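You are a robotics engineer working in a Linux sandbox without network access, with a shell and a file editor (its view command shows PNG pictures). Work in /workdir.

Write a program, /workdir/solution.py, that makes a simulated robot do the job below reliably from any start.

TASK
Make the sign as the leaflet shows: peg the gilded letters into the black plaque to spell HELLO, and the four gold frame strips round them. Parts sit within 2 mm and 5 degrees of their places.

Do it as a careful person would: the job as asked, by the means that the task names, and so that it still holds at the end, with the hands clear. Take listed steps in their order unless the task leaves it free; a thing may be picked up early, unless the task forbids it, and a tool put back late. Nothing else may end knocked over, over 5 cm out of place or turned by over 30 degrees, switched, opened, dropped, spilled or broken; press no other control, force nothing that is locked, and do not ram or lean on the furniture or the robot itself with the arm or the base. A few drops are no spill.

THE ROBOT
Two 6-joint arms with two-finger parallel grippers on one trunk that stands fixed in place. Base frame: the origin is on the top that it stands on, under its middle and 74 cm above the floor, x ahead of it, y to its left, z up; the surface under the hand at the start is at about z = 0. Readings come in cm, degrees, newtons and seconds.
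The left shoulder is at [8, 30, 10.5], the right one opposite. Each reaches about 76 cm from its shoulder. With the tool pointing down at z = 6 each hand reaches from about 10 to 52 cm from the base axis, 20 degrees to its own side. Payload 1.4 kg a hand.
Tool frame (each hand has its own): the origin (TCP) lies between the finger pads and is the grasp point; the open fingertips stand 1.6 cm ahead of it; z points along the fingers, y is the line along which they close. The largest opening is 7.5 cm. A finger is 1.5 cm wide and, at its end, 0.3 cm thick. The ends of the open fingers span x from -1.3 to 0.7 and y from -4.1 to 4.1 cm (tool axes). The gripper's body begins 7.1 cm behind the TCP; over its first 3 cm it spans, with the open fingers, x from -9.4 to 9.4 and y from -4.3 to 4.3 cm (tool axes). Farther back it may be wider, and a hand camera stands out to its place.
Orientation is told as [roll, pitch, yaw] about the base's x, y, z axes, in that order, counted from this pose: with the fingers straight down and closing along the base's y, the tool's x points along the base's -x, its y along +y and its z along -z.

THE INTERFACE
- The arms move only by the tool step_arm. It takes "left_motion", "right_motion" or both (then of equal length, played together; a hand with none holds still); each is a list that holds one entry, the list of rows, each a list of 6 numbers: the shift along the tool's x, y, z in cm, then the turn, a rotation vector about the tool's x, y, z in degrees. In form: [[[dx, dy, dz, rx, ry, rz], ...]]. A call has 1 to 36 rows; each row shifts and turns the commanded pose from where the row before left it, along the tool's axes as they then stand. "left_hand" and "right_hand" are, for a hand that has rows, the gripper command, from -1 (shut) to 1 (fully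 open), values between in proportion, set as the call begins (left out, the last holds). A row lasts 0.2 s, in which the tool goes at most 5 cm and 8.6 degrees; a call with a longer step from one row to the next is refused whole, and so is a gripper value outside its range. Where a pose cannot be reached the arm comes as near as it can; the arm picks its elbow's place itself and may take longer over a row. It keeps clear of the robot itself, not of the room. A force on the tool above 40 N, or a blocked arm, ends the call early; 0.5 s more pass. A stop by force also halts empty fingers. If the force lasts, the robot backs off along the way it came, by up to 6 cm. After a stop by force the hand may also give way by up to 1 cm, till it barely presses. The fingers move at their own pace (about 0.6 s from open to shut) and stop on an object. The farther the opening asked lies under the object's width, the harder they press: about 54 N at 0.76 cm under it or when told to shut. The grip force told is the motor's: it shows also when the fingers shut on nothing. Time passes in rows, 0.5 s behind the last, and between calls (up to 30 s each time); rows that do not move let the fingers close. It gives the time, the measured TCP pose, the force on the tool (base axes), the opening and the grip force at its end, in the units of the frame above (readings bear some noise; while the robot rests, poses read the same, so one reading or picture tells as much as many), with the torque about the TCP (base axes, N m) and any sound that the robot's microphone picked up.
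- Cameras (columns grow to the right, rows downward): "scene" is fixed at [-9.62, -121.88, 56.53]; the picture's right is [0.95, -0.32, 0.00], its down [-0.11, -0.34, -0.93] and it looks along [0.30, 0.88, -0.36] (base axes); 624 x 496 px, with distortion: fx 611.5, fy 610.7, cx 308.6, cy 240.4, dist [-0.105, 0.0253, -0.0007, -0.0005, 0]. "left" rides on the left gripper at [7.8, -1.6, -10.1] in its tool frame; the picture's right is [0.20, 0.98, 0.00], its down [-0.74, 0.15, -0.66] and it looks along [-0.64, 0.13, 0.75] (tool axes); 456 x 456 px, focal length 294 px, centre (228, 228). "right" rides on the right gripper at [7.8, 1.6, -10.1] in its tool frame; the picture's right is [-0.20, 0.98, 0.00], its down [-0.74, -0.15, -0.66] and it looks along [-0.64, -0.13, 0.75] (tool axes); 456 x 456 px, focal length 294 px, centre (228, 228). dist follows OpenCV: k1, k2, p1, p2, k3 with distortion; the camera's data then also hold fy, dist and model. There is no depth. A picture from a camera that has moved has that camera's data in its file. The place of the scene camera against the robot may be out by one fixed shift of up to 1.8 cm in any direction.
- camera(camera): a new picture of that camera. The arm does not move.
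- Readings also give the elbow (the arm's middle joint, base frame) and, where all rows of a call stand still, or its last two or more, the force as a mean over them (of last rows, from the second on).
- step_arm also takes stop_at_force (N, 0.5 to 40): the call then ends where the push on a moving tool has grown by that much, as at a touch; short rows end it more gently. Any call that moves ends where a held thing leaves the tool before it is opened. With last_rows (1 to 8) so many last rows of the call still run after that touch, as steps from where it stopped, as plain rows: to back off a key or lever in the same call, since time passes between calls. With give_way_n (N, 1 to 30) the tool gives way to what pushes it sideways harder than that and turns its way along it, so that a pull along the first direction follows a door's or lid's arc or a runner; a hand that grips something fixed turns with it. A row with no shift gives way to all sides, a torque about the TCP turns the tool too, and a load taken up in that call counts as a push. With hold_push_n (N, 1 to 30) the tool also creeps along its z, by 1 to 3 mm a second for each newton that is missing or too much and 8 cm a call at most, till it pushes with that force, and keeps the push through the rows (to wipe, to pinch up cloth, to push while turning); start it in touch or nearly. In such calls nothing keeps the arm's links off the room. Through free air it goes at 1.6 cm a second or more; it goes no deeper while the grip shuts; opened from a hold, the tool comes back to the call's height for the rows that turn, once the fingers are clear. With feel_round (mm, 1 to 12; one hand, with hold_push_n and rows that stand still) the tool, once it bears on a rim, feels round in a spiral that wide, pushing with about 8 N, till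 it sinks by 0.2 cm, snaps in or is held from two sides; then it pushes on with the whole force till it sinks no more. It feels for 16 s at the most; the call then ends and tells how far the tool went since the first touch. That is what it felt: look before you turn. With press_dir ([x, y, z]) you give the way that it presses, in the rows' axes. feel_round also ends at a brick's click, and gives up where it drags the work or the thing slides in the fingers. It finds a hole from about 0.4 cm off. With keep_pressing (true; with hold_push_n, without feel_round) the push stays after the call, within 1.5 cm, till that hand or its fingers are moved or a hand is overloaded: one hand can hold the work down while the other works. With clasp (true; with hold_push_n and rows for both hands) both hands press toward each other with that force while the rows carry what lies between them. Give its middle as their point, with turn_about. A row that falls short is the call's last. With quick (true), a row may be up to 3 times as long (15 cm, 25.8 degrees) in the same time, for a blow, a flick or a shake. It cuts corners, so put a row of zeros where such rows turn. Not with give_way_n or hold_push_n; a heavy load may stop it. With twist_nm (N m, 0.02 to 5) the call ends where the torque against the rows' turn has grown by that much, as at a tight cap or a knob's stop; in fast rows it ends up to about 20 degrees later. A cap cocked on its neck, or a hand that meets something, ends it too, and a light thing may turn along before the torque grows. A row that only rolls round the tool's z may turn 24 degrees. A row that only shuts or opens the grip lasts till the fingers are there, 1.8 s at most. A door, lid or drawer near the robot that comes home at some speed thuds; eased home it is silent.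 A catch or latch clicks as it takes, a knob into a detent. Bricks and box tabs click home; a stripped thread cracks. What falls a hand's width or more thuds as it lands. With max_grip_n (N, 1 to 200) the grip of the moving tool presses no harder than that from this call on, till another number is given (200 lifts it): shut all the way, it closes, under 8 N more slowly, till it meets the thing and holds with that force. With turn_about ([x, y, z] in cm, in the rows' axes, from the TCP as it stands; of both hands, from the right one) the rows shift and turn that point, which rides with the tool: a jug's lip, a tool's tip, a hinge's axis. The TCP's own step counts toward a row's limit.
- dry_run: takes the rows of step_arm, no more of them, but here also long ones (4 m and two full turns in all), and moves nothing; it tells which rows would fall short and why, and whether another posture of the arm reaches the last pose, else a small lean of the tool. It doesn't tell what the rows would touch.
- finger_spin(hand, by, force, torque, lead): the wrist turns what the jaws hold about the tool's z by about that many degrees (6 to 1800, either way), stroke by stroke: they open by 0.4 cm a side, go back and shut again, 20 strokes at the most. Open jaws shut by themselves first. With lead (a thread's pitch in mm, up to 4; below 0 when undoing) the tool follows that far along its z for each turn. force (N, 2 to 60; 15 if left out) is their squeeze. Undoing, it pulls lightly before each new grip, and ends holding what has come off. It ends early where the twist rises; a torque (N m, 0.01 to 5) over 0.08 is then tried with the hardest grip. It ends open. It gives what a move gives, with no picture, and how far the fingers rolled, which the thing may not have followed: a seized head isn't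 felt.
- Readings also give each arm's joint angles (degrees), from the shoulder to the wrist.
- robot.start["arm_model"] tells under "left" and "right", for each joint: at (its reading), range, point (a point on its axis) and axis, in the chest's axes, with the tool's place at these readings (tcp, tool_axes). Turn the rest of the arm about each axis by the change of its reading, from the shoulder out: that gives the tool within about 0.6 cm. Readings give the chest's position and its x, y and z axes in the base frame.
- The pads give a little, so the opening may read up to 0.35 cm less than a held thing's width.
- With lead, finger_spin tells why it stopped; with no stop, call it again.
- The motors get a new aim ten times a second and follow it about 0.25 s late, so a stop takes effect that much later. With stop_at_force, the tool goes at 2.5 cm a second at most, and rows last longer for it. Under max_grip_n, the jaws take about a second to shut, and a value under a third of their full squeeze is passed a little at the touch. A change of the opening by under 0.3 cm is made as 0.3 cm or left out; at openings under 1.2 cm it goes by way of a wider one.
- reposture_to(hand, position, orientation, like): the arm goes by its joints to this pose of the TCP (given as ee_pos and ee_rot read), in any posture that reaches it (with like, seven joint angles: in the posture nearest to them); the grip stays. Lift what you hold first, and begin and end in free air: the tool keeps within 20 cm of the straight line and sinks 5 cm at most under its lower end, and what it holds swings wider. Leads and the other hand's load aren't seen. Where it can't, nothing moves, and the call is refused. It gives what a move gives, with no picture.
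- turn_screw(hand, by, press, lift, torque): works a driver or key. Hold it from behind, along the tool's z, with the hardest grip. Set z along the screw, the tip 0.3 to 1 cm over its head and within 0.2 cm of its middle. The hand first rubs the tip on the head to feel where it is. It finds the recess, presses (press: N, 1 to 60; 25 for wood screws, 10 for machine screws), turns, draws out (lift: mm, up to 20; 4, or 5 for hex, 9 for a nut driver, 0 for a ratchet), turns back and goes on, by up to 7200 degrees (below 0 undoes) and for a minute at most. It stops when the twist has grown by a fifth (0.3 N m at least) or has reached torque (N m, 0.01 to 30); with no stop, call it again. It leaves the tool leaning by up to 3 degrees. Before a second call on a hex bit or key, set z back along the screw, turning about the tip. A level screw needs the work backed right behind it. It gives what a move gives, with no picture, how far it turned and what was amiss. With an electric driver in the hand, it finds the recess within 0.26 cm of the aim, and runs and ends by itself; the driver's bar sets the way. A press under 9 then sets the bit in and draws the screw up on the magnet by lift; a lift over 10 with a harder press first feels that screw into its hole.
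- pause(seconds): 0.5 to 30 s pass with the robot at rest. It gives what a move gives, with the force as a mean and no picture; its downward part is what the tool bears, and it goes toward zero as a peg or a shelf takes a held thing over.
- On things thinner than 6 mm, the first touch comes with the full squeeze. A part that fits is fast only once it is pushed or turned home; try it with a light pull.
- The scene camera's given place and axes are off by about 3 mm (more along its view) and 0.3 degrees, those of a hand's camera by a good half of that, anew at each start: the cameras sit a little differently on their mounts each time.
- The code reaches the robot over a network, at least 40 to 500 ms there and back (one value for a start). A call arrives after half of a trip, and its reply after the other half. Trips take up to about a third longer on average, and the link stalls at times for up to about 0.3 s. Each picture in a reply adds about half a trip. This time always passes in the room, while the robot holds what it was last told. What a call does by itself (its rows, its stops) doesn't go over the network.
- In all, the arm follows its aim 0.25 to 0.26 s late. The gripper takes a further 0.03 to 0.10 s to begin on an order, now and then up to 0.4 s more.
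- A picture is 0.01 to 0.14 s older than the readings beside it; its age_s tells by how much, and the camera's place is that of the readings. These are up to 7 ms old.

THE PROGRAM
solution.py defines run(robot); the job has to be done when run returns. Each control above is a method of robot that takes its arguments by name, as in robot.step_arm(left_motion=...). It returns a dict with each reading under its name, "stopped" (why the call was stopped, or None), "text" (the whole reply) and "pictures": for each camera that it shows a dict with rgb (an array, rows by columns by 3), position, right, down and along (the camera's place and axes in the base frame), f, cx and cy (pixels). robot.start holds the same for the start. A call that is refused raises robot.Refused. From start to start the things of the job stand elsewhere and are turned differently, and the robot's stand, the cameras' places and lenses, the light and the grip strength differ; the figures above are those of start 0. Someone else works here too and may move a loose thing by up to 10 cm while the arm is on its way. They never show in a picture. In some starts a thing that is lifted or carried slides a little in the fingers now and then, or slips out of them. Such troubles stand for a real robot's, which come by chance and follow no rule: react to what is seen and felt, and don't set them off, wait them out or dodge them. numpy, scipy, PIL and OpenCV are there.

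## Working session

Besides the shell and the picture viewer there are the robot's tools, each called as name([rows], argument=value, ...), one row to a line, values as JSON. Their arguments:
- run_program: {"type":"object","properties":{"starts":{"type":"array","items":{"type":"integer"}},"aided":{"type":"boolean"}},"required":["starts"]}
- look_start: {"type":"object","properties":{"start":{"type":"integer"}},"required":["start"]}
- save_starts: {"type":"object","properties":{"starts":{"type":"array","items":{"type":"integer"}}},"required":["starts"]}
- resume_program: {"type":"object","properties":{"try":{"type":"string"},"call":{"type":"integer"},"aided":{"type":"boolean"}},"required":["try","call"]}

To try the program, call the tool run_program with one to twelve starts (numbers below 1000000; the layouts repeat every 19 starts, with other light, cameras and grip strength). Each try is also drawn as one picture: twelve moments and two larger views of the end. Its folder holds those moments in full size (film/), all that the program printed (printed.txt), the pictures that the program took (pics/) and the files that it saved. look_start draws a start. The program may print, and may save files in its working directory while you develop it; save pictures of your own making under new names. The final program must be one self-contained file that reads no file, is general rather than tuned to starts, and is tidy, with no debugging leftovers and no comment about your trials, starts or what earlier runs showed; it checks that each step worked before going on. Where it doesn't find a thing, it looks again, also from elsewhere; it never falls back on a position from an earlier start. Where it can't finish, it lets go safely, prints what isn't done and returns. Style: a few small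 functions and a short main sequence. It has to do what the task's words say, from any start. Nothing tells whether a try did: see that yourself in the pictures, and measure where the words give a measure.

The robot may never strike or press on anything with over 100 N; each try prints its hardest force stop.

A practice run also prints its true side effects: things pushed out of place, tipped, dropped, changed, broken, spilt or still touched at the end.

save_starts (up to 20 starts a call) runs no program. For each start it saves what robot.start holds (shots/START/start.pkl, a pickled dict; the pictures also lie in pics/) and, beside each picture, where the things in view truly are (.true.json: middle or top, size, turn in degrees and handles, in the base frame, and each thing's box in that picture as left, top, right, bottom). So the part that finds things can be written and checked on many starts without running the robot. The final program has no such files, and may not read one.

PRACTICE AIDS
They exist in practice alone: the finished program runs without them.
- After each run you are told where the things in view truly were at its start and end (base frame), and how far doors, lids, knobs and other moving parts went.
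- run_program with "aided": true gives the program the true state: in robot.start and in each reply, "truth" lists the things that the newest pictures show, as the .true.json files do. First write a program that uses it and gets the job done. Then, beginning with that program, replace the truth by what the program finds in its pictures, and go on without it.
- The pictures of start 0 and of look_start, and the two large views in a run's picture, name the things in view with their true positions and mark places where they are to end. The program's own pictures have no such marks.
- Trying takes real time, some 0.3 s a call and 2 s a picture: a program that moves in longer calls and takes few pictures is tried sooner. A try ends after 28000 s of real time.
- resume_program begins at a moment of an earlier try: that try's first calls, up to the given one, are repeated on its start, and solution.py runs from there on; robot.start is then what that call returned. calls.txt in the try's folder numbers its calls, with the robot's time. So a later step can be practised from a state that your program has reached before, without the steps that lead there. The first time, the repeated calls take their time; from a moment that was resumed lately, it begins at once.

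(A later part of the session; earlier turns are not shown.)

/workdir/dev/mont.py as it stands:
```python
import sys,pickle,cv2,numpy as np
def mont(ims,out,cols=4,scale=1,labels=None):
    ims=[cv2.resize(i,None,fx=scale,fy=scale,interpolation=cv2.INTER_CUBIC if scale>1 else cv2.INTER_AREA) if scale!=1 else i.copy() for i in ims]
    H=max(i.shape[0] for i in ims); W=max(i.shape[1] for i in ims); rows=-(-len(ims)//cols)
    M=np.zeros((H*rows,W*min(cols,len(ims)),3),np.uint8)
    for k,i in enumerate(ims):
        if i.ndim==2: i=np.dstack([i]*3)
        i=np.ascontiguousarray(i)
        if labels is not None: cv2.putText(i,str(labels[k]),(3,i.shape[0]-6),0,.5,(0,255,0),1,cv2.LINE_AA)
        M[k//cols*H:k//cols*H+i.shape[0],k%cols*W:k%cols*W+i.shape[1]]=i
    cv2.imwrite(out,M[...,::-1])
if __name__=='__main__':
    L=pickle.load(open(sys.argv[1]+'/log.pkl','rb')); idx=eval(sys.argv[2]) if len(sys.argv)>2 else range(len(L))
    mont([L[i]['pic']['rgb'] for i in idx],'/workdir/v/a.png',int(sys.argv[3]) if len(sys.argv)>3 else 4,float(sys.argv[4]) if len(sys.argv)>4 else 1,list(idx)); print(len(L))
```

```bash
cd /workdir && cat src/c_arm.py src/d_vision.py dev/lib.py
```

```text
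# -------------------------------------------------------------------------------------------- arms
# Joints: base yaw, shoulder, elbow, wrist pitch, wrist yaw and roll. A side is 1 (left) or -1 (right).

LINKS = [((0, 0, 0), Z), ((2, 0, 10.5), Y), ((0, 0, 26.4), Y), ((-6, 0, 24.5), Y), ((0, 0, 7.4), X), ((0, 0, 0), Z)]
TCP = np.array([4.4, 0, 16.62])
LIMITS = np.array([[-125, 125], [-70, 110], [22, 170], [-88, 88], [-88, 88], [-118, 118]], float)
WEIGHTS = [(1, (0, 0, 13), 14), (2, (-4, 0, 13), 10), (3, (0, 0, 5), 4.5), (4, (0, 0, 3), 4), (5, (0, 0, 7), 6)]
FINGERS_DOWN = np.diag([-1.0, 1, -1])
OPEN = 7.5
# Sections of a finger along the tool's z: z, back x, front x and thickness.
FINGER = np.array([(-7, -9.4, 1, 3.2), (-5, -6, 1, 2.8), (-3, -3.3, 0.9, 1.6), (-1, -1.7, 0.75, 0.8),
                   (0, -1.1, 0.7, 0.55), (1.5, -0.55, 0.6, 0.3)])
FINGERTIP = np.array([0.67, 0.16, 1.47])


def link_frames(side, q):
    """The frames of the six links and of the tool."""
    q = np.asarray(q, float)
    frames = [shift((6, 30 * side, 0))]
    for k, (origin, axis) in enumerate(LINKS):
        frames.append(frames[-1] @ pose(rot(q[..., k, None] * axis), origin))
    return frames[1:] + [frames[-1] @ shift(TCP)]


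def solve_joints(side, T):
    """The elbow-up joint angles for tool poses; out of reach they break the elbow's limit."""
    R = T[..., :3, :3]
    x, y, z = np.moveaxis(at(T, -TCP) - (6, 30 * side, 10.5), -1, 0)
    yaw = np.arctan2(y, x)
    c, s = np.cos(yaw), np.sin(yaw)
    swing = np.arcsin(np.clip(s * R[..., 0, 2] - c * R[..., 1, 2], -1, 1))
    pitch = (np.arctan2(c * R[..., 0, 2] + s * R[..., 1, 2], R[..., 2, 2]) + 1) % (2 * np.pi) - 1
    out, up = np.hypot(x, y) - 2 - 7.4 * np.sin(pitch), z - 7.4 * np.cos(pitch)
    upper, fore = 26.4, np.hypot(6, 24.5)
    bend = np.arccos(np.clip((out ** 2 + up ** 2 - upper ** 2 - fore ** 2) / (2 * upper * fore), -1, 1))
    shoulder = np.arctan2(out, up) - np.arctan2(fore * np.sin(bend), upper + fore * np.cos(bend))
    elbow = bend + np.arctan2(6, 24.5)
    across = np.stack([c * np.cos(pitch), s * np.cos(pitch), -np.sin(pitch)], -1)
    roll = np.arctan2(-(across * R[..., 1]).sum(-1), (across * R[..., 0]).sum(-1))
    return np.degrees(np.stack([yaw, shoulder, elbow, pitch - shoulder - elbow, swing, roll], -1))


def joint_margin(q):
    return np.minimum(q - LIMITS[:, 0], LIMITS[:, 1] - q).min(-1)


def joint_loads(q):
    """Roughly the torque that the arm's weight puts on each joint, in N m."""
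    frames = link_frames(1, q)
    return np.stack([sum(np.cross(at(frames[k], centre) - frames[j][..., :3, 3], -weight * Z / 100)
                         * (frames[j][..., :3, :3] @ axis) for k, centre, weight in WEIGHTS if k >= j).sum(-1)
                     for j, (_, axis) in enumerate(LINKS)], -1)


def hand_boxes(side):
    """The rail, the wrist, the camera's stalk and the camera, in the tool's frame."""
    y = -1.8 * side
    return [((-9.6, -5.2, -10.5), (1, 5.2, -6.8)), ((-9.4, -3.2, -21), (-1.2, 3.2, -10)),
            ((-2, y - 0.8, -12.6), (8, y + 1.6, -10.4)), ((6.8, y - 1.8, -13.4), (11, y + 1.8, -9.4))]


def finger_section(z):
    return [np.interp(z, FINGER[:, 0], column) for column in FINGER.T[1:]]


def finger_points(width):
    rows = []
    for z in (1.5, 1, 0.5, 0, -0.6, -1.3, -2, -3, -4, -5, -6, -7):
        back, front, thick = finger_section(z)
        rows += [(x, sign * (width / 2 + t), z) for x in span(back, front, max(0.6, -z / 2))
                 for t in (0, thick) for sign in (-1, 1)]
    return np.array(rows)


def hand_points(side, width):
    return np.vstack([finger_points(width)] + [box_points(*box, 3.5) for box in hand_boxes(side)])


def finger_distance(points, width):
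    x, y, z = np.moveaxis(points, -1, 0)
    back, front, thick = finger_section(z)
    out = np.abs(y) - width / 2
    gaps = np.array([np.maximum(0.8 * (back - x), x - front), np.maximum(-out, 0.9 * (out - thick)),
                     np.maximum(z - 1.5, -7 - z)])
    return norm(np.maximum(gaps, 0), axis=0) + np.minimum(gaps.max(0), 0)


def body_distance(points, side):
    return np.min([box_distance(points, *box) for box in hand_boxes(side)], 0)


def arm_balls(side, q):
    """Balls round the links behind the hand: their centres, and their radii."""
    frames = link_frames(side, q)
    balls = [(0, (0, 0, 3), 5.5), (1, (0, 0, 0), 5.5), (1, (0, 0, 7), 4), (1, (0, 0, 13), 4), (1, (0, 0, 19), 4),
             (2, (0, 0, 0), 5.5), (2, (-5, 0, 5), 4.5), (2, (-6, 0, 11), 3.5), (2, (-6, 0, 17), 3.5),
             (3, (0, 0, 0), 4.5), (3, (-6.5, 0, 6.5), 4.6), (4, (0, 0, 0), 4)]
    return np.stack([at(frames[k], centre) for k, centre, _ in balls], -2), np.array([r for _, _, r in balls])


# ------------------------------------------------------------------------------------------ vision


def ramp(value, low, high):
    return np.clip((value - low) / (high - low), 0, 1).astype(np.float32)


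def colour_ratios(rgb):
    """log(red / green) and log(green / blue) of each pixel."""
    return -np.diff(np.log(cv2.GaussianBlur(rgb.astype(np.float32), (0, 0), 0.8) + 8), axis=2)


def white_point(rgb):
    """The colour ratios of the grey table and walls."""
    ratios = colour_ratios(rgb)
    grey = (np.abs(ratios) < (0.17, 0.27)).all(2) & (rgb[..., 1] > 70) & (rgb.max(2) < 250)
    return np.median(ratios[grey], 0)


def lookup(image, pixels):
    """The image's values at an array of pixel positions."""
    where = pixels.reshape(-1, pixels.shape[-2], 2).astype(np.float32)
    values = cv2.remap(image, where, None, cv2.INTER_LINEAR, borderMode=cv2.BORDER_REPLICATE)
    return values.reshape(pixels.shape[:-1] + image.shape[2:])


class View:
    """A hand-camera picture, with where its camera stood and what each pixel looks like."""

    def __init__(self, picture, camera, tool, width, white):
        self.rgb, self.camera, self.tool = picture["rgb"], camera, tool
        self.focal, self.centre = picture["f"], np.array([picture["cx"], picture["cy"]]) - 0.5
        self.image = self.rgb.astype(np.float32)
        red, yellow = np.moveaxis(colour_ratios(self.rgb) - white, 2, 0)
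        gilt = yellow - 1.5 * red
        self.maps = {"magenta": ramp(red - yellow, 0.25, 0.75) * ramp(red, 0.1, 0.2),
                     "gold": ramp(gilt, 0.12, 0.3) * ramp(yellow, 0.25, 0.4),
                     "peg": ramp(red, 0.1, 0.2) * ramp(-gilt, -0.04, 0.04) * ramp(yellow - red, -0.45, -0.2),
                     "black": ramp(-red, -0.12, -0.04) * ramp(-self.image[..., 1], -115, -85)}
        self.free = np.zeros(self.rgb.shape[:2], np.float32)
        self.free[3:335, 3:-3] = 1
        self.cover_fingers(tool, width)

    def project(self, points):
        local = (np.asarray(points, float) - self.camera[:3, 3]) @ self.camera[:3, :3]
        return local[..., :2] / np.maximum(local[..., 2:], 0.5) * self.focal + self.centre

    def rays(self, pixels):
        flat = (np.asarray(pixels, float) - self.centre) / self.focal
        return unit(np.concatenate([flat, np.ones_like(flat[..., :1])], -1)) @ self.camera[:3, :3].T

    def on_level(self, pixels, height):
        """Where the pixels' rays meet a level plane."""
        rays = self.rays(pixels)
        return self.camera[:3, 3] + rays * (height - self.camera[2, 3]) / np.minimum(rays[..., 2:], -0.05)

    def paint(self, image, hulls, value, margin=0):
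        """Fills the outline of each convex set of points."""
        for hull in hulls:
            if (hull - self.camera[:3, 3]).dot(self.camera[:3, 2]).min() > 0.5:
                outline = cv2.convexHull(np.round(self.project(hull) * 16).astype(np.int32))
                cv2.fillConvexPoly(image, outline, value, cv2.LINE_8, 4)
                if margin:
                    cv2.polylines(image, [outline], True, value, 2 * margin, cv2.LINE_8, 4)
        return image

    def cover_fingers(self, tool, width, margin=3):
        hulls = [[(x, sign * (width / 2 + t), z) for z, back, front, thick in FINGER[k:k + 2]
                  for x in (back, front) for t in (0, thick)] for k in range(len(FINGER) - 1) for sign in (-1, 1)]
        self.paint(self.free, apply(tool, hulls), 0, margin)

    def cover(self, shape, T, margin=3):
        self.paint(self.free, [apply(T, prism.corners) for prism in shape.body + shape.dowels], 0, margin)

    def blobs(self, colour, least):
        """The pixels of each patch of that colour."""
        count, labels, stats, _ = cv2.connectedComponentsWithStats((self.maps[colour] * self.free > 0.5).astype("u1"))
        return [np.argwhere(labels == k)[:, ::-1] for k in range(1, count) if stats[k, 4] >= least]


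def visible_edges(shape, T, view):
    """Edge samples in sight: place, pixel, pixel normal, and the step in the part's colour across them."""
    point, tangent, left, right = np.moveaxis(shape.edges, 1, 0)
    eye = at(inv(T), view.camera[:3, 3])
    sight = unit(eye - point)
    facing = np.stack([(left * sight).sum(1), (right * sight).sum(1)], 1)
    creased = (left * right).sum(1) < 0.8
    keep = (facing.max(1) > 0) & (creased | (facing.min(1) < 0)) & (np.abs((tangent * sight).sum(1)) < 0.97)
    for prism in shape.body + shape.dowels:
        keep &= ~prism.hides(point, eye)
    place = apply(T, point)
    pixel = view.project(place)
    keep &= lookup(view.free, pixel) > 0.99
    along = unit(view.project(apply(T, point + 0.01 * tangent)) - pixel)
    step = np.diff(ramp(facing, 0.05, 0.3), axis=1)[:, 0] * (point[:, 2] > -1e-6)
    return place[keep], pixel[keep], (along[:, ::-1] * (-1, 1))[keep], step[keep]


def edge_offsets(view, colour, pixel, normal, step, spread):
    """How far off along its normal each edge shows, and how clearly.

    A wide spread searches the part's colour map, a narrow one the picture itself.
    """
    offsets = np.arange(-np.ceil(2.5 * spread) - 1.5, np.ceil(2.5 * spread) + 2, 1.0 if spread > 2 else 0.5)
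    line = pixel[:, None] + offsets[:, None] * normal[:, None]
    beside = (normal[:, ::-1] * (-1, 1))[:, None]
    if spread > 2:
        strength = np.maximum(np.gradient(lookup(view.maps[colour], line), axis=1) * step[:, None], 0) * 3
    else:
        profile = np.mean([lookup(view.image, line + k * beside) for k in (-1.5, 0, 1.5)], 0)
        change = norm(profile[:, 3:] - profile[:, :-3], axis=2)
        strength = np.maximum(change - 3, 0) / (25 + 0.25 * profile.mean((1, 2))[:, None])
        offsets, line = offsets[1:-2] + 0.25, line[:, 1:-2]
    strength = strength * lookup(view.free, line)
    padded = np.pad(strength, ((0, 0), (1, 1)), constant_values=np.inf)
    peaks = (strength > padded[:, :-2]) & (strength >= padded[:, 2:])
    merit = np.where(peaks, np.tanh(strength), 0) * np.exp(-0.5 * (offsets / spread) ** 2)
    rows, best = np.arange(len(pixel)), np.clip(merit.argmax(1), 1, len(offsets) - 2)
    before, top, after = (strength[rows, best + k] for k in (-1, 0, 1))
    fraction = np.clip(0.5 * (after - before) / np.maximum(2 * top - before - after, 1e-6), -0.5, 0.5)
    return offsets[best] + fraction * (offsets[1] - offsets[0]), merit.max(1)


def fit_pose(shape, T, views, spreads=(8, 6, 4, 3, 2, 1.5, 1.2, 1, 1), frame=None, slack=(3, 3, 3, 40, 40, 40)):
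    """Moves a model onto its edges in the views; returns the pose and how well the edges show.

    `slack` is how far the pose may be expected to be off, along and about the axes of `frame`.
    """
    frame = shift(at(T, shape.middle)) if frame is None else frame
    start, total, clarity = T, np.zeros(6), 0.0
    for spread in spreads:
        matrix = np.diag(1 / np.square(np.array(slack, float)))
        vector, merits = -matrix @ total, [np.zeros(1)]
        for view in views:
            place, pixel, normal, step = visible_edges(shape, T, view)
            if len(place) < 6:
                continue
            offset, merit = edge_offsets(view, shape.colour, pixel, normal, step, spread)
            moved = apply(frame @ twist(np.eye(6) * 1e-3) @ inv(frame), place)
            slope = np.c_[((view.project(moved) - pixel) * normal).sum(2).T * 1e3, normal]
            weighted = slope.T * merit / (0.8 * spread) ** 2
            A, b = weighted @ slope, weighted @ offset
            drift = A[:6, 6:] @ np.linalg.inv(A[6:, 6:] + np.eye(2) / (0.4 if len(views) > 1 else 1e-3) ** 2)
            matrix, vector = matrix + A[:6, :6] - drift @ A[6:, :6], vector + b[:6] - drift @ b[6:]
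            merits.append(merit)
        total = untwist(twist(np.linalg.solve(matrix, vector)) @ twist(total))
        T, clarity = frame @ twist(total) @ inv(frame) @ start, np.concatenate(merits).mean()
    return T, clarity


def colour_match(shape, T, views):
    """How well the pictures' colours bear a pose out: (pixels for minus against, share of the body that shows)."""
    score = seen = expected = 0.0
    for view in views:
        body, pegs = ([apply(T, prism.corners) for prism in prisms] for prisms in (shape.body, shape.dowels))
        layers = [(pegs, 2), (body, 1)][::1 if at(inv(T), view.camera[:3, 3])[2] > 0 else -1]
        labels = np.zeros(view.free.shape, np.uint8)
        for hulls, label in layers:
            view.paint(labels, hulls, label)
        labels[view.free < 1] = 0
        own = view.maps[shape.colour][labels == 1]
        score += (own - 0.4).sum() + 2 * (view.maps["peg"][labels == 2] - 0.4).sum()
        seen, expected = seen + own.sum(), expected + len(own)
    return score, seen / max(expected, 150)


import glob,pickle,sys,time
sys.path.insert(0,'/workdir/dev')
exec(compile(''.join(open(f).read() for f in sorted(glob.glob('/workdir/src/*.py'))),'sol','exec'))
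from mont import mont
np.set_printoptions(precision=2,suppress=True,linewidth=170)
def overlay(view,items,scale=3,half=55,centre=None):
    sh,T=items[0]; c=view.project(at(T,sh.middle) if centre is None else centre).round().astype(int); c=np.clip(c,half,455-half)
    im=cv2.resize(np.clip((view.rgb/255.)**.75*280,0,255).astype(np.uint8)[c[1]-half:c[1]+half,c[0]-half:c[0]+half],None,fx=scale,fy=scale,interpolation=cv2.INTER_CUBIC)
    for sh,T in items:
        for p in visible_edges(sh,T,view)[1]:
            cv2.circle(im,tuple((((p-c+half+.5)*scale-.5)*4).round().astype(int)),3,(0,255,0),-1,cv2.LINE_AA,2)
    return im
```

```bash
cd /workdir && cat solution.py && cat dev/t8.py dev/t9.py dev/t10.py dev/t11.py dev/mont.py; ls shots/3 shots/3/pics; cat shots/3/pics/*scene*.true.json | head -80
```

```text
import numpy as np
from scipy.spatial.transform import Rotation as Rot
DOWN = np.diag([-1.0, 1.0, -1.0])
def rot(v): return Rot.from_rotvec(np.asarray(v,float), degrees=True).as_matrix()
def rotvec(R): return Rot.from_matrix(R).as_rotvec(degrees=True)
def pose(R=np.eye(3), p=(0,0,0)):
    T=np.eye(4); T[:3,:3]=R; T[:3,3]=p; return T
def inv(T): return pose(T[:3,:3].T, -T[:3,:3].T@T[:3,3])
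def rpy(a): return Rot.from_euler('xyz',a,degrees=True).as_matrix()@DOWN
def to_rpy(R): return Rot.from_matrix(R@DOWN).as_euler('xyz',degrees=True)
def tool_of(r,h): return pose(rpy(r[h+'_ee_rot']), r[h+'_ee_pos'])
def cam_of(p): return pose(np.array([p['right'],p['down'],p['along']]).T, p['position'])
class Model:
    def __init__(s,m,chest):
        k=[0,1,3,4,5,6]
        s.at=np.array(m['at'])[k]; s.rng=np.array(m['range'])[k]; s.pt=np.array(m['point'])[k]+chest; s.ax=np.array(m['axis'])[k]
        s.ax/=np.linalg.norm(s.ax,axis=1)[:,None]
        s.T0=pose(Rot.from_matrix(np.array(m['tool_axes']).T).as_matrix(), np.array(m['tcp'])+chest)
    def fk(s,q,jac=False):
        T=np.eye(4); A=[];P=[]
        for a,p,d in zip(s.ax,s.pt,np.asarray(q)-s.at):
            A.append(T[:3,:3]@a); P.append(T[:3,:3]@p+T[:3,3])
            R=rot(a*d); T=T@pose(R,p-R@p)
        T=T@s.T0
        if not jac: return T
        A=np.array(A);P=np.array(P)
        return T,np.vstack([np.cross(A,T[:3,3]-P).T*np.pi/180,A.T])
    def ik(s,G,q=None):
        q=s.at.copy() if q is None else np.array(q,float)
        for i in range(60):
            T,J=s.fk(q,True); e=np.r_[G[:3,3]-T[:3,3],rotvec(G[:3,:3]@T[:3,:3].T)]
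            if np.abs(e).max()<.01: return q
            d=np.linalg.solve(J.T@J+1e-4*np.eye(6),J.T@e); d*=min(1,20/np.abs(d).max())
            q=np.clip(q+d,s.rng[:,0],s.rng[:,1])
        return None

# ---- canonical arm: q = [yaw, shoulder, elbow, wrist pitch, wrist yaw, roll], right-arm signs
SIDE={'left':1,'right':-1}
LIM=np.array([[-148,148],[-88,118],[16,175],[-88,88],[-88,88],[-118,118]],float)
def joints_of(r,h):
    q=np.array(r[h+'_joint angles'])[[0,1,3,4,5,6]]-[0,0,0,0,90,0]
    return q*([-1,1,1,1,-1,-1] if h=='left' else 1)
LINKS=[((0,0,0),(0,0,1)),((2,0,10.5),(0,1,0)),((0,0,26.4),(0,1,0)),((-6,0,24.5),(0,1,0)),((0,0,7.4),(1,0,0)),((0,0,0),(0,0,1))]
def frames(h,q):
    T=pose(p=(6,30*SIDE[h],0)); out=[]
    for (p,a),x in zip(LINKS,q):
        T=T@pose(rot(np.array(a)*x),p); out.append(T)
    return out+[T@pose(p=(4.4,0,16.62))]
def fk(h,q): return frames(h,q)[-1]
def ik(h,T):
    T=np.asarray(T); R=T[...,:3,:3]; P=T[...,:3,3]-R@np.array([4.4,0,16.62])-[6,30*SIDE[h],10.5]
    q1=np.arctan2(P[...,1],P[...,0]); c,s=np.cos(q1),np.sin(q1)
    z=R[...,2]; zr=c*z[...,0]+s*z[...,1]; zy=-s*z[...,0]+c*z[...,1]
    q5=-np.arcsin(np.clip(zy,-1,1)); phi=np.arctan2(zr,z[...,2])%(2*np.pi); phi=np.where(phi>1.6*np.pi,phi-2*np.pi,phi)
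    r=np.hypot(P[...,0],P[...,1])-2-7.4*np.sin(phi); hh=P[...,2]-7.4*np.cos(phi)
    l1,l2=26.4,np.hypot(6,24.5); d2=r*r+hh*hh
    cb=(d2-l1*l1-l2*l2)/(2*l1*l2); b=np.arccos(np.clip(cb,-1,1))
    q2=np.arctan2(r,hh)-np.arctan2(l2*np.sin(b),l1+l2*np.cos(b)); q3=b+np.arctan2(6,24.5)
    x0=np.stack([c*np.cos(phi),s*np.cos(phi),-np.sin(phi)],-1)
    q6=np.arctan2(-(x0*R[...,1]).sum(-1),(x0*R[...,0]).sum(-1))
    return np.degrees(np.stack([q1,q2,q3,phi-q2-q3,q5,q6],-1))
def margin(q): return np.minimum(q-LIM[:,0],LIM[:,1]-q).min(-1)
CAM={h:pose(Rot.from_matrix(np.array([[.203*s,-.739,-.643],[.979,.153*s,.134*s],[0,-.657,.754]])).as_matrix(),(7.8,-1.6*s,-10.1)) for h,s in SIDE.items()}
import pickle,time
np.set_printoptions(precision=2,suppress=True,linewidth=170)
LOG=open('log.txt','w')
class Ex:
    def __init__(s,robot):
        s.robot=robot; s.r=dict(robot.start); s.cmd={h:tool_of(s.r,h) for h in SIDE}; s.log=[]; s.n=0
    def tool(s,h): return tool_of(s.r,h)
    def send(s,h,Ts,**kw):
        rows=[]
        for T in Ts:
            D=inv(s.cmd[h])@T; rows.append([float(x) for x in np.r_[D[:3,3],rotvec(D[:3,:3])]]); s.cmd[h]=T
        for i in range(0,len(rows),36):
            r=s.robot.step_arm(**{h+'_motion':[rows[i:i+36]]},**kw); s.r.update(r)
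        return r
    def go(s,h,T,**kw):
        q0=ik(h,s.cmd[h]); q1=ik(h,T)
        if margin(q1)<0: print('UNREACH',h,q1); return None
        n=1
        while True:
            Ts=[fk(h,q0+(q1-q0)*k/n) for k in range(n+1)]
            D=[inv(a)@b for a,b in zip(Ts,Ts[1:])]
            if max(np.linalg.norm(d[:3,3]) for d in D)<4 and max(np.linalg.norm(rotvec(d[:3,:3])) for d in D)<8: break
            n+=1
        r=s.send(h,Ts[1:]+[T]*2,**kw); s.rep(h,r); return r
    def line(s,h,T,n,**kw):
        A=s.cmd[h]; w=rotvec(T[:3,:3]@A[:3,:3].T)
        r=s.send(h,[pose(rot(w*k/n)@A[:3,:3],A[:3,3]+(T[:3,3]-A[:3,3])*k/n) for k in range(1,n+1)],**kw); s.rep(h,r); return r
    def rep(s,h,r):
        M=s.tool(h); C=s.cmd[h]
        print(file=LOG,flush=True,*(round(r['t'],1),h,'cmd',C[:3,3],'err',M[:3,3]-C[:3,3],rotvec(M[:3,:3]@C[:3,:3].T),'dq',joints_of(s.r,h)-ik(h,C),'F',r[h+'_force'],r[h+'_grip_width'],r['stopped'] or ''))
    def snap(s,c,tag=''):
        r=s.robot.camera(camera=c); p=r['pictures'][c]
        s.log.append(dict(cam=c,tag=tag,pic=p,r={k:v for k,v in s.r.items() if k not in('pictures','text')},cmd=dict(s.cmd),truth=r.get('truth'))); return p
    def save(s): pickle.dump(s.log,open('log.pkl','wb'))
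def tilted(yaw,pitch=0,roll=0): return rot((0,0,yaw))@rot((0,-pitch,0))@rot((roll,0,0))@DOWN
def aim(h,R,target,dist,px=(228,110)):
    d=np.array([(px[0]-228)/294.1,(px[1]-228)/294.1,1]); d/=np.linalg.norm(d)
    return pose(R,np.array(target)-R@(CAM[h][:3,3]+CAM[h][:3,:3]@d*dist))
GP=np.array([[x,y,z] for z,xs,ys in((1.6,(0,),(-4,4)),(-7,(-9.4,1),(-7,7)),(-11.5,(11,),(-3,3)),(-20,(-14,0),(-4,4))) for x in xs for y in ys])
def ok(h,q,PY):
    T=fk(h,q); X=GP@T[:3,:3].T+T[:3,3]
    return margin(q)>2 and X[:,2].min()>7 and (X[:,0]-.4*X[:,2]).max()<42 and X[:,0].min()>8 and (X[:,1]*SIDE[h]).min()>-22
def run(robot):
    e=Ex(robot); rng=np.random.default_rng(1)
    P=np.array([t['centre'] for t in robot.start['truth'] if 'plaque' in t['name']][0])+[0,0,.6]
    for h in SIDE: e.go(h,pose(tilted(SIDE[h]*80),[18,SIDE[h]*52,13]))
    for h in SIDE:
        for g in (1,.35,-.3,-.7,-1,1):
            e.send(h,[e.cmd[h]]*4,**{h+'_hand':g}); e.snap(h,'own')
    for h in SIDE:
        home=e.cmd[h]; n=0; tries=0
        e.go(h,pose(tilted(0,20),[30,SIDE[h]*25,18]))
        while n<26 and tries<100000:
            tries+=1
            R=tilted(rng.uniform(-180,180),rng.uniform(-40,40),rng.uniform(-65,65))
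            T=aim(h,R,P+[0,rng.uniform(-5,5),0],rng.uniform(20,32),(228,100)); q=ik(h,T); q0=ik(h,e.cmd[h])
            if margin(q)<2: continue
            c=(T@CAM[h])[:3,3]-P
            if c[2]/np.linalg.norm(c)<.65 or np.abs(q-q0).max()>90 or not all(ok(h,q0+(q-q0)*k/8,P[1]) for k in range(1,9)): continue
            e.go(h,T); e.snap(h,'plaque'); n+=1
        e.go(h,pose(tilted(0,20),[30,SIDE[h]*25,18])); e.go(h,home)
    e.log[0]['P']=P
    e.save()
import pickle,sys,cv2; sys.path.insert(0,'dev')
from kin import *
from scipy.optimize import least_squares
np.set_printoptions(precision=2,suppress=True,linewidth=150)
def holes(rgb):
    g=cv2.GaussianBlur(rgb.astype(np.float32).mean(2),(0,0),.7)
    bg=cv2.medianBlur(rgb.mean(2).astype(np.uint8),21).astype(np.float32)
    d=1-(g+3)/(bg+3)
    n,lab,st,c=cv2.connectedComponentsWithStats(((d>.25)&(bg<90)).astype(np.uint8))
    return np.array([c[i] for i in range(1,n) if 6<st[i,4]<250 and max(st[i,2:4])<2.5*min(st[i,2:4]) and st[i,1]>0 and c[i][1]<300])
M=np.array([[4.8*k+a,b,0] for k in range(-2,3) for a,b in((-1.25,1.95),(1.25,-1.95))]+[[a*12,b*5,0] for a in(-1,1) for b in(-1,1)]+[[a*14.4,b*2.2,0] for a in(-1,1) for b in(-1,1)])
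def proj(T,X,c=227.5):
    Y=X@T[:3,:3].T+T[:3,3]; return Y[:,:2]/Y[:,2:]*294.1+c
def upd(T,x): return T@pose(rot(x[3:]),x[:3])
for s in (9,12,16):
  L=pickle.load(open(f'runs/007_start{s}/log.pkl','rb')); P=pose(rot((0,0,-90)),L[0]['P']); out=[]
  for l in L:
    if l['tag']!='plaque': continue
    H=holes(l['pic']['rgb']); T=inv(cam_of(l['pic']))@P; best=(0,)
    C=inv(T); d=np.c_[(H-227.5)/294.1,np.ones(len(H))]@C[:3,:3].T; X=C[:3,3]-d*C[2,3]/d[:,2:]
    for yaw in range(-8,9):
        Y=M@rot((0,0,yaw)).T
        for t in (X[:,None]-Y).reshape(-1,3):
            if np.linalg.norm(t)<3:
                sc=np.maximum(0,1-np.linalg.norm(X[:,None]-Y-t,axis=2).min(0)/.8).sum()
                if sc>best[0]: best=(sc,yaw,t)
    T=T@pose(rot((0,0,best[1])),best[2])
    for th in (8,6,4,2,1.2):
        D=np.linalg.norm(proj(T,M)[:,None]-H,axis=2); i=np.where(D.min(1)<th)[0]; j=D.argmin(1)[i]
        if len(i)<4: break
        T=upd(T,least_squares(lambda x:(proj(upd(T,x),M[i])-H[j]).ravel(),np.zeros(6),loss='soft_l1').x)
    if len(i)>8: out.append(({k:v for k,v in l.items() if k!='pic'},P@inv(T),M[i]@P[:3,:3].T+P[:3,3],H[j]))
  print(s,len(out)); pickle.dump(out,open(f'v/cal{s}.pkl','wb'))
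import pickle,sys,cv2; sys.path.insert(0,'dev')
from kin import *
from scipy.optimize import least_squares
np.set_printoptions(precision=2,suppress=True,linewidth=170)
def grav(h,q):
    F=frames(h,q); ms=[(1,(0,0,13),1.4),(2,(-4,0,13),1.0),(3,(0,0,5),.45),(4,(0,0,3),.4),(5,(0,0,7),.6)]
    tau=np.zeros(6)
    for j in range(6):
        a=F[j][:3,:3]@LINKS[j][1]
        for k,c,m in ms:
            if k>=j: tau[j]+=a@np.cross(F[k][:3,:3]@c+F[k][:3,3]-F[j][:3,3],[0,0,-9.8*m])/100
    return tau
for s in (9,12,16):
  D=pickle.load(open(f'v/cal{s}.pkl','rb'))
  for h in SIDE:
    d=[x for x in D if x[0]['cam']==h]; Q=[ik(h,tool_of(x[0]['r'],h)) for x in d]; G=[grav(h,q) for q in Q]; E=[np.tanh((ik(h,x[0]['cmd'][h])-q)/.15) for x,q in zip(d,Q)]
    for name,use in (('off',[]),('+grav',[0]),('+grav+back',[0,1]),('+gs',[0,2]),('+scale',[0,3]),('+base',[0,4]),('all',[0,1,2,3,4])):
        def cam(x,k):
            y=x[12:].reshape(5,6)*np.isin(range(5),use)[:,None]
            q=Q[k]+x[:6]+y[0]*G[k]+y[1]*E[k]+y[2]*np.tanh(G[k]/.1)+y[3]*(Q[k]-[0,20,80,60,0,0])/60
            return pose(rot(y[4,3:]),y[4,:3])@fk(h,q)@CAM[h]@pose(rot(x[9:12]),x[6:9])
        def res(x):
            o=[]
            for k,(l,C,X,H) in enumerate(d):
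                Ek=inv(cam(x,k))@C; P=np.array([0,-10,24]); o.append(np.r_[(Ek[:3,:3]@P+Ek[:3,3]-P)/.05,rotvec(Ek[:3,:3])/.2])
            return np.r_[np.ravel(o),x[:6]/3,x[6:9]/.2,x[9:12]/.2,x[12:]/.5]
        o=least_squares(res,np.zeros(42),loss='soft_l1',max_nfev=15); x=o.x; r=o.fun[:6*len(d)].reshape(-1,6)*np.repeat([.05,.2],3)
        print(s,h[0],name.ljust(10),'rms',np.sqrt((r**2).mean(0)),x[:12] if name=='+grav' else '', x[12:].reshape(5,6)[use[-1]] if use and name!='all' else '')
import pickle,sys,cv2,glob; sys.path.insert(0,'dev')
from kin import *
from mont import mont
from scipy.optimize import least_squares
np.set_printoptions(precision=2,suppress=True,linewidth=170)
def pr(h,X,d=np.zeros(3)):
    Y=(np.array(X)-CAM[h][:3,3]-d)@CAM[h][:3,:3]; return Y[...,:2]/Y[...,2:]*294.1+227.5
def tip(g,p):
    u,v=np.round(p).astype(int); P=cv2.resize(g[v-16:v+24,u-18:u+18],None,fx=4,fy=4,interpolation=cv2.INTER_CUBIC)
    lo,hi=np.percentile(P,5),np.median(P[:40]); n,lab=cv2.connectedComponents((P<(lo+hi)/2).astype(np.uint8))
    k=np.bincount(lab[-1],minlength=n)[1:].argmax()+1; ys,xs=np.nonzero(lab==k); top=np.sort(ys)[6]
    return np.array([xs[ys<top+16].mean()/4-.375+u-18,top/4-.375+v-16])
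obs=[]
for f in sorted(glob.glob('shots/*/start.pkl')):
    d=pickle.load(open(f,'rb'))
    for h in SIDE: obs.append((f+h,h,7.5,d['pictures'][h]['rgb'].max(2).astype(np.float32)))
own=[]
for s in (9,12,16):
    for l in pickle.load(open(f'runs/007_start{s}/log.pkl','rb')):
        if l['tag']=='own':
            o=(f'{s}'+l['cam'],l['cam'],l['r'][l['cam']+'_grip_width'],l['pic']['rgb'].max(2).astype(np.float32)); own.append(o)
            if o[2]>2: obs.append(o)
keys=sorted({o[0] for o in obs})
Z=[[tip(g,pr(h,[.45,s*(w/2+.1),1.3])) for s in(-1,1)] for k,h,w,g in obs]
def res(x):
    return np.r_[np.ravel([pr(h,[[x[0],s*(w/2+x[1])+x[3]*SIDE[h],x[2]] for s in(-1,1)],x[4:].reshape(-1,3)[keys.index(k)])-z for (k,h,w,g),z in zip(obs,Z)])/.3,x[4:]/.15]
o=least_squares(res,np.r_[.45,.1,1.3,0,np.zeros(3*len(keys))],loss='soft_l1'); x=o.x; D=x[4:].reshape(-1,3)
print(x[:4].round(3).tolist(),np.median(np.abs(o.fun[:4*len(obs)]))*.3,D.std(0),np.abs(D).max(0)); print([(k,D[i]) for i,k in enumerate(keys[:6])])
SEC=[(1.4,-.5,.45,.25),(0,-1.0,.6,.5),(-1,-1.7,.7,.8),(-3,-3.3,.9,1.7),(-5,-6,1.0,2.9),(-7,-9.4,1.0,3.3)]
ims=[]
for k,h,w,g in [own[i] for i in (0,2,4,6,8,9)]:
    im=cv2.resize(np.dstack([np.clip((g/255)**.6*300,0,255)]*3).astype(np.uint8)[140:400],None,fx=1.3,fy=1.3)
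    for s in(-1,1):
        for a,b in zip(SEC,SEC[1:]):
            X=[[xx,s*(w/2+t),z] for z,x0,x1,th in(a,b) for xx in(x0,x1) for t in(0,th)]
            p=(pr(h,X,D[keys.index(k)])-[0,140]+.5)*1.3
            cv2.polylines(im,[cv2.convexHull(p.astype(np.int32))],True,(255,0,0),1)
    ims.append(im)
mont(ims,'v/a.png',3)
exec(open('/workdir/dev/lib.py').read())
import kin
L=pickle.load(open('runs/006_start3/log.pkl','rb')); cal=pickle.load(open('v/calx3.pkl','rb'))
def view(l):
    h=l['cam']; x=cal[h]; T=kin.fk(h,kin.ik(h,kin.tool_of(l['r'],h))+x[:6])
    return View(l['pic'],T@kin.CAM[h]@twist(x[6:12]),T,7.5,white_point(L[13 if h=='left' else 5]['pic']['rgb']))
ims=[];fits=[]
for name,idx,c,yaw in (('H',range(4),(29.4,-38.3,2.2),124),('E',range(13,17),(20.3,24.5,1.1),165),('L',range(17,21),(27.8,34.6,1.1),101),('O',range(21,25),(36.3,35.6,1.1),-151),('short strip',range(8,13),(37.6,-23.9,1.7),161)):
    V=[view(L[i]) for i in idx]; sh=SHAPES[name]; t=time.time()
    best=[]
    for R in ([np.eye(3)] if len(name)==1 else [rot(90*X),rot(-90*X),rot(180*Z)@rot(90*X),rot(180*Z)@rot(-90*X)]):
        T,cl=fit_pose(sh,pose(rot(yaw*Z)@R,c)@shift(-.3*Z),V,(12,10,8,6,4,3,3,2,1.5,1.2,1,1)); best.append((colour_match(sh,T,V),cl,T))
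        print(name,at(T,.3*Z),angle(T[:3,2],Z).round(1),cl.round(2),np.array(best[-1][0]),round(time.time()-t,2))
    T=max(best,key=lambda b:b[0])[2]; fits.append((name,V,T))
    for v in V[1:3]:
        T1,cl=fit_pose(sh,T,[v],(3,2,1.5,1,1,1)); ims.append(overlay(v,[(sh,T1)],3 if len(name)==1 else 1.65,60 if len(name)==1 else 109)); print('   single',untwist(inv(T)@T1),cl.round(2))
mont(ims,'v/a.png',5)
import sys,pickle,cv2,numpy as np
def mont(ims,out,cols=4,scale=1,labels=None):
    ims=[cv2.resize(i,None,fx=scale,fy=scale,interpolation=cv2.INTER_CUBIC if scale>1 else cv2.INTER_AREA) if scale!=1 else i.copy() for i in ims]
    H=max(i.shape[0] for i in ims); W=max(i.shape[1] for i in ims); rows=-(-len(ims)//cols)
    M=np.zeros((H*rows,W*min(cols,len(ims)),3),np.uint8)
    for k,i in enumerate(ims):
        if i.ndim==2: i=np.dstack([i]*3)
        i=np.ascontiguousarray(i)
        if labels is not None: cv2.putText(i,str(labels[k]),(3,i.shape[0]-6),0,.5,(0,255,0),1,cv2.LINE_AA)
        M[k//cols*H:k//cols*H+i.shape[0],k%cols*W:k%cols*W+i.shape[1]]=i
    cv2.imwrite(out,M[...,::-1])
if __name__=='__main__':
    L=pickle.load(open(sys.argv[1]+'/log.pkl','rb')); idx=eval(sys.argv[2]) if len(sys.argv)>2 else range(len(L))
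    mont([L[i]['pic']['rgb'] for i in idx],'/workdir/v/a.png',int(sys.argv[3]) if len(sys.argv)>3 else 4,float(sys.argv[4]) if len(sys.argv)>4 else 1,list(idx)); print(len(L))
shots/3:
pics
start.pkl

shots/3/pics:
000_left.json
000_left.png
000_left.true.json
000_right.json
000_right.png
000_right.true.json
000_scene.json
000_scene.png
000_scene.true.json
{"time_s": 0.0, "things": [{"name": "gilded letter", "centre": [29.4, -38.3, 2.2], "size": [3.6, 5.0, 2.2], "yaw": 124.0, "tilt": 0, "foot_top_z": [1.1, 3.3], "box": [420, 338, 440, 365]}, {"name": "gilded letter", "centre": [20.3, 24.5, 1.1], "size": [3.6, 5.0, 2.2], "yaw": 165.0, "tilt": 15, "foot_top_z": [-0.7, 2.9], "box": [194, 188, 217, 211]}, {"name": "gilded letter", "centre": [51.7, 20.5, 1.1], "size": [3.6, 5.0, 2.2], "yaw": -80.0, "tilt": 17, "foot_top_z": [-0.8, 3.0], "box": [296, 118, 311, 141]}, {"name": "gilded letter", "centre": [27.8, 34.6, 1.1], "size": [3.6, 5.0, 2.2], "yaw": 101.0, "tilt": 17, "foot_top_z": [-0.8, 3.0], "box": [197, 143, 213, 168]}, {"name": "gilded letter", "centre": [36.3, 35.6, 1.1], "size": [3.6, 5.0, 2.2], "yaw": -151.0, "tilt": 0, "foot_top_z": [0.0, 2.2], "box": [211, 123, 234, 141]}, {"name": "long frame strip", "centre": [40.7, -5.0, 2.4], "size": [29.9, 1.2, 2.2], "yaw": -90.0, "tilt": 0, "foot_top_z": [1.3, 3.5], "box": [306, 181, 400, 264]}, {"name": "long frame strip", "centre": [45.5, -5.0, 2.4], "size": [29.9, 1.2, 2.2], "yaw": 90.0, "tilt": 0, "foot_top_z": [1.3, 3.5], "box": [323, 166, 416, 246]}, {"name": "short frame strip", "centre": [37.2, -43.5, 1.3], "size": [11.1, 1.2, 2.2], "yaw": 136.0, "tilt": 97, "foot_top_z": [-0.1, 2.7], "box": [447, 338, 494, 349]}, {"name": "short frame strip", "centre": [37.6, -23.9, 1.7], "size": [11.1, 1.2, 2.2], "yaw": 161.0, "tilt":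 90, "foot_top_z": [1.1, 2.3]}, {"name": "black sign plaque", "centre": [30.1, -5.0, 1.8], "size": [30.0, 11.2, 1.3], "yaw": -90.0, "tilt": 0, "foot_top_z": [1.1, 2.4], "box": [260, 195, 386, 313]}, {"name": "sign project board", "centre": [35.7, -5.0, 1.1], "size": [72.0, 26.0, 2.1], "yaw": -90.0, "tilt": 0, "foot_top_z": [0.0, 2.1], "box": [196, 114, 491, 384]}, {"name": "sign leaflet", "centre": [61.5, -7.7, 13.3], "size": [42.0, 19.3, 26.5], "yaw": -93.0, "tilt": 0, "foot_top_z": [0.0, 26.5], "box": [330, 44, 532, 238]}, {"name": "thread spool", "centre": [65.7, 62.0, 2.2], "size": [2.8, 2.8, 4.3], "yaw": 90.0, "tilt": 0, "foot_top_z": [0.0, 4.3], "box": [230, 1, 241, 14]}]}
```

View /workdir/start0/pics/000_scene.png

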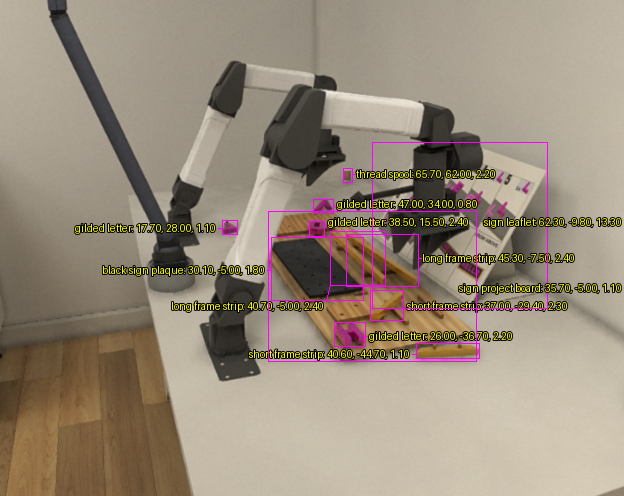

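```bash
cd /workdir && cat > dev/lay.py <<'E'
import json,glob
for s in range(19):
    seen={}
    for f in glob.glob(f'shots/{s}/pics/*.true.json'):
        for t in json.load(open(f))['things']:
            seen[(t['name'],tuple(t['centre']))]=t
    o=[]
    for (n,c),t in sorted(seen.items()):
        k={'gilded letter':'l','long frame strip':'LS','short frame strip':'ss','black sign plaque':'P'}.get(n)
        if k: o.append(f"{k}({c[0]:.0f},{c[1]:.0f},{c[2]:.1f} y{t['yaw']:.0f} t{t['tilt']})")
    print(s,' '.join(o))
E
python dev/lay.py
```

```text
0 P(30,-5,1.8 y-90 t0) l(18,28,1.1 y-165 t180) l(26,-37,2.2 y0 t0) l(38,16,2.4 y-23 t4) l(47,34,0.8 y21 t90) LS(41,-5,2.4 y-90 t0) LS(45,-8,2.4 y-83 t0) ss(37,-29,2.3 y-147 t4) ss(41,-45,1.1 y166 t180)
1 P(30,5,1.8 y-90 t0) l(25,40,1.7 y169 t16) l(25,28,2.2 y-175 t0) l(35,44,1.8 y68 t90) l(42,-31,1.6 y20 t26) l(45,44,1.1 y-1 t17) LS(41,5,2.4 y-90 t0) LS(46,5,2.4 y90 t0) ss(35,-21,2.3 y4 t2) ss(36,-14,2.3 y-174 t2)
2 P(30,-5,1.8 y-90 t0) l(19,19,1.1 y-177 t17) l(20,4,1.1 y171 t0) l(25,-36,2.2 y-160 t0) l(47,33,1.1 y-89 t17) l(54,24,1.1 y11 t180) LS(41,-5,2.4 y-90 t0) LS(46,-5,2.4 y90 t0) ss(39,-39,2.2 y155 t0) ss(40,-29,1.7 y-92 t90)
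3 P(30,-5,1.8 y-90 t0) l(20,24,1.1 y165 t15) l(28,35,1.1 y101 t17) l(29,-38,2.2 y124 t0) l(36,36,1.1 y-151 t0) l(52,20,1.1 y-80 t17) LS(41,-5,2.4 y-90 t0) LS(46,-5,2.4 y90 t0) ss(37,-44,1.3 y136 t97) ss(38,-24,1.7 y161 t90)
4 P(30,5,1.8 y-90 t0) l(23,40,1.7 y38 t15) l(25,29,2.3 y79 t3) l(28,-28,2.2 y122 t0) l(38,46,1.8 y-67 t90) l(48,38,1.7 y-128 t14) LS(41,5,2.4 y-90 t0) LS(46,5,2.4 y90 t0) ss(33,-20,2.4 y37 t0) ss(38,-27,2.2 y-160 t0)
5 P(30,5,1.8 y-90 t0) l(25,26,2.2 y-174 t0) l(28,43,1.6 y141 t26) l(45,44,1.1 y116 t17) l(47,35,2.2 y-156 t17) LS(41,5,2.4 y-90 t0) LS(46,5,2.4 y90 t0) ss(36,-28,1.7 y-88 t90) ss(46,-27,2.2 y-155 t0)
6 P(30,-15,1.8 y-90 t0) l(19,9,1.1 y-55 t18) l(28,24,1.8 y17 t90) l(35,-44,2.2 y17 t17) l(44,23,1.8 y85 t90) l(48,10,1.7 y49 t14) LS(40,-17,2.4 y95 t0) LS(46,-15,2.4 y90 t0) ss(18,-38,1.1 y-130 t180) ss(49,-40,1.7 y11 t14)
7 P(30,-5,1.8 y-90 t0) l(19,9,1.1 y-156 t17) l(26,35,1.1 y19 t0) l(37,34,1.1 y72 t17) l(42,-38,2.2 y94 t0) l(51,30,1.8 y16 t90) LS(41,-5,2.4 y-90 t0) LS(46,-5,2.4 y90 t0) ss(24,-36,1.7 y156 t90) ss(46,-28,2.3 y-177 t4)
8 P(30,-5,1.8 y-90 t0) l(23,18,1.7 y-108 t14) l(26,-34,2.2 y-165 t17) l(30,35,1.1 y94 t17) l(38,34,1.1 y-74 t17) l(47,22,2.2 y-34 t17) LS(41,-5,2.4 y-90 t0) LS(46,-5,2.4 y90 t0) ss(37,-48,0.6 y165 t90) ss(43,-23,2.2 y178 t0)
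9 P(30,0,1.8 y-90 t0) l(26,-31,2.2 y41 t0) l(29,44,1.8 y-61 t90) l(42,40,1.1 y-171 t0) l(47,33,1.7 y-126 t12) LS(41,0,2.4 y-90 t0) LS(46,0,2.4 y90 t0) ss(20,-22,1.1 y-103 t0) ss(36,-33,2.2 y-63 t0)
10 P(30,5,1.8 y-90 t0) l(22,28,1.6 y-76 t29) l(22,-16,1.7 y-132 t18) l(34,44,1.1 y34 t16) l(37,25,2.2 y45 t17) l(52,35,1.1 y13 t17) LS(41,5,2.4 y-90 t0) LS(46,5,2.4 y90 t0) ss(32,-26,1.7 y-160 t90) ss(46,-30,1.7 y-91 t16)
11 P(25,0,1.8 y-90 t0) l(32,38,1.6 y-11 t28) l(41,-34,2.2 y164 t0) l(44,26,1.7 y-88 t14) l(45,35,1.8 y-175 t90) LS(36,0,2.4 y-90 t0) LS(44,-4,1.7 y87 t3) ss(19,-23,1.7 y120 t90) ss(29,-32,1.7 y3 t90)
12 P(30,0,1.8 y-90 t0) l(18,13,1.8 y-13 t90) l(23,25,1.7 y-120 t16) l(26,43,1.8 y-51 t90) l(31,24,2.4 y-90 t0) l(32,-32,2.2 y-158 t0) LS(41,0,2.4 y-90 t0) LS(46,0,2.4 y90 t0) ss(40,-30,1.7 y101 t90) ss(48,-36,1.7 y-109 t90)
13 P(30,10,1.8 y-90 t0) l(20,42,1.1 y-164 t0) l(28,48,1.5 y-44 t37) l(38,-24,2.2 y-170 t0) l(40,52,1.8 y-58 t90) l(52,40,1.1 y9 t17) LS(41,10,2.4 y-90 t0) LS(51,9,1.1 y87 t180) ss(28,-23,2.2 y-51 t0) ss(45,-17,2.4 y119 t0)
14 P(30,5,1.8 y-90 t0) l(20,2,1.1 y165 t18) l(20,-18,1.1 y3 t17) l(27,43,1.6 y162 t26) l(40,45,1.1 y98 t17) l(46,28,2.3 y-81 t3) LS(41,5,2.4 y-90 t0) LS(47,2,2.1 y79 t3) ss(37,-26,2.2 y-95 t0) ss(48,-25,1.6 y-56 t29)
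15 P(30,5,1.8 y-90 t0) l(20,12,1.1 y-10 t0) l(22,34,1.5 y175 t37) l(31,44,1.8 y90 t90) l(37,44,1.7 y9 t49) LS(41,5,2.4 y-90 t0) LS(46,5,2.4 y90 t0) ss(29,-26,2.2 y-21 t0) ss(49,-26,1.7 y-152 t96)
16 P(25,0,1.8 y-90 t0) l(15,2,1.1 y40 t18) l(15,18,1.1 y68 t17) l(26,40,1.1 y14 t17) l(39,33,2.3 y-171 t19) l(45,-27,1.5 y-173 t37) LS(37,-3,2.4 y92 t0) LS(40,0,2.4 y90 t0) ss(26,-33,2.2 y13 t0) ss(29,-18,2.2 y0 t0)
17 P(30,5,1.8 y-90 t0) l(20,16,1.1 y50 t17) l(25,43,1.1 y-103 t0) l(33,24,2.2 y-118 t6) l(41,-33,1.1 y-132 t17) l(46,32,2.3 y73 t18) LS(41,5,2.4 y-90 t0) LS(46,5,2.4 y90 t0) ss(31,-26,2.2 y-76 t0) ss(40,-19,2.4 y19 t0)
18 P(25,-10,1.8 y-90 t0) l(13,26,1.1 y-178 t180) l(14,15,1.1 y110 t17) l(38,-46,1.7 y154 t18) l(40,25,1.9 y-24 t21) l(46,16,1.6 y33 t26) LS(37,-10,2.4 y-94 t0) LS(40,-10,2.4 y90 t0) ss(28,-44,2.2 y169 t0) ss(44,-34,1.7 y9 t14)
```

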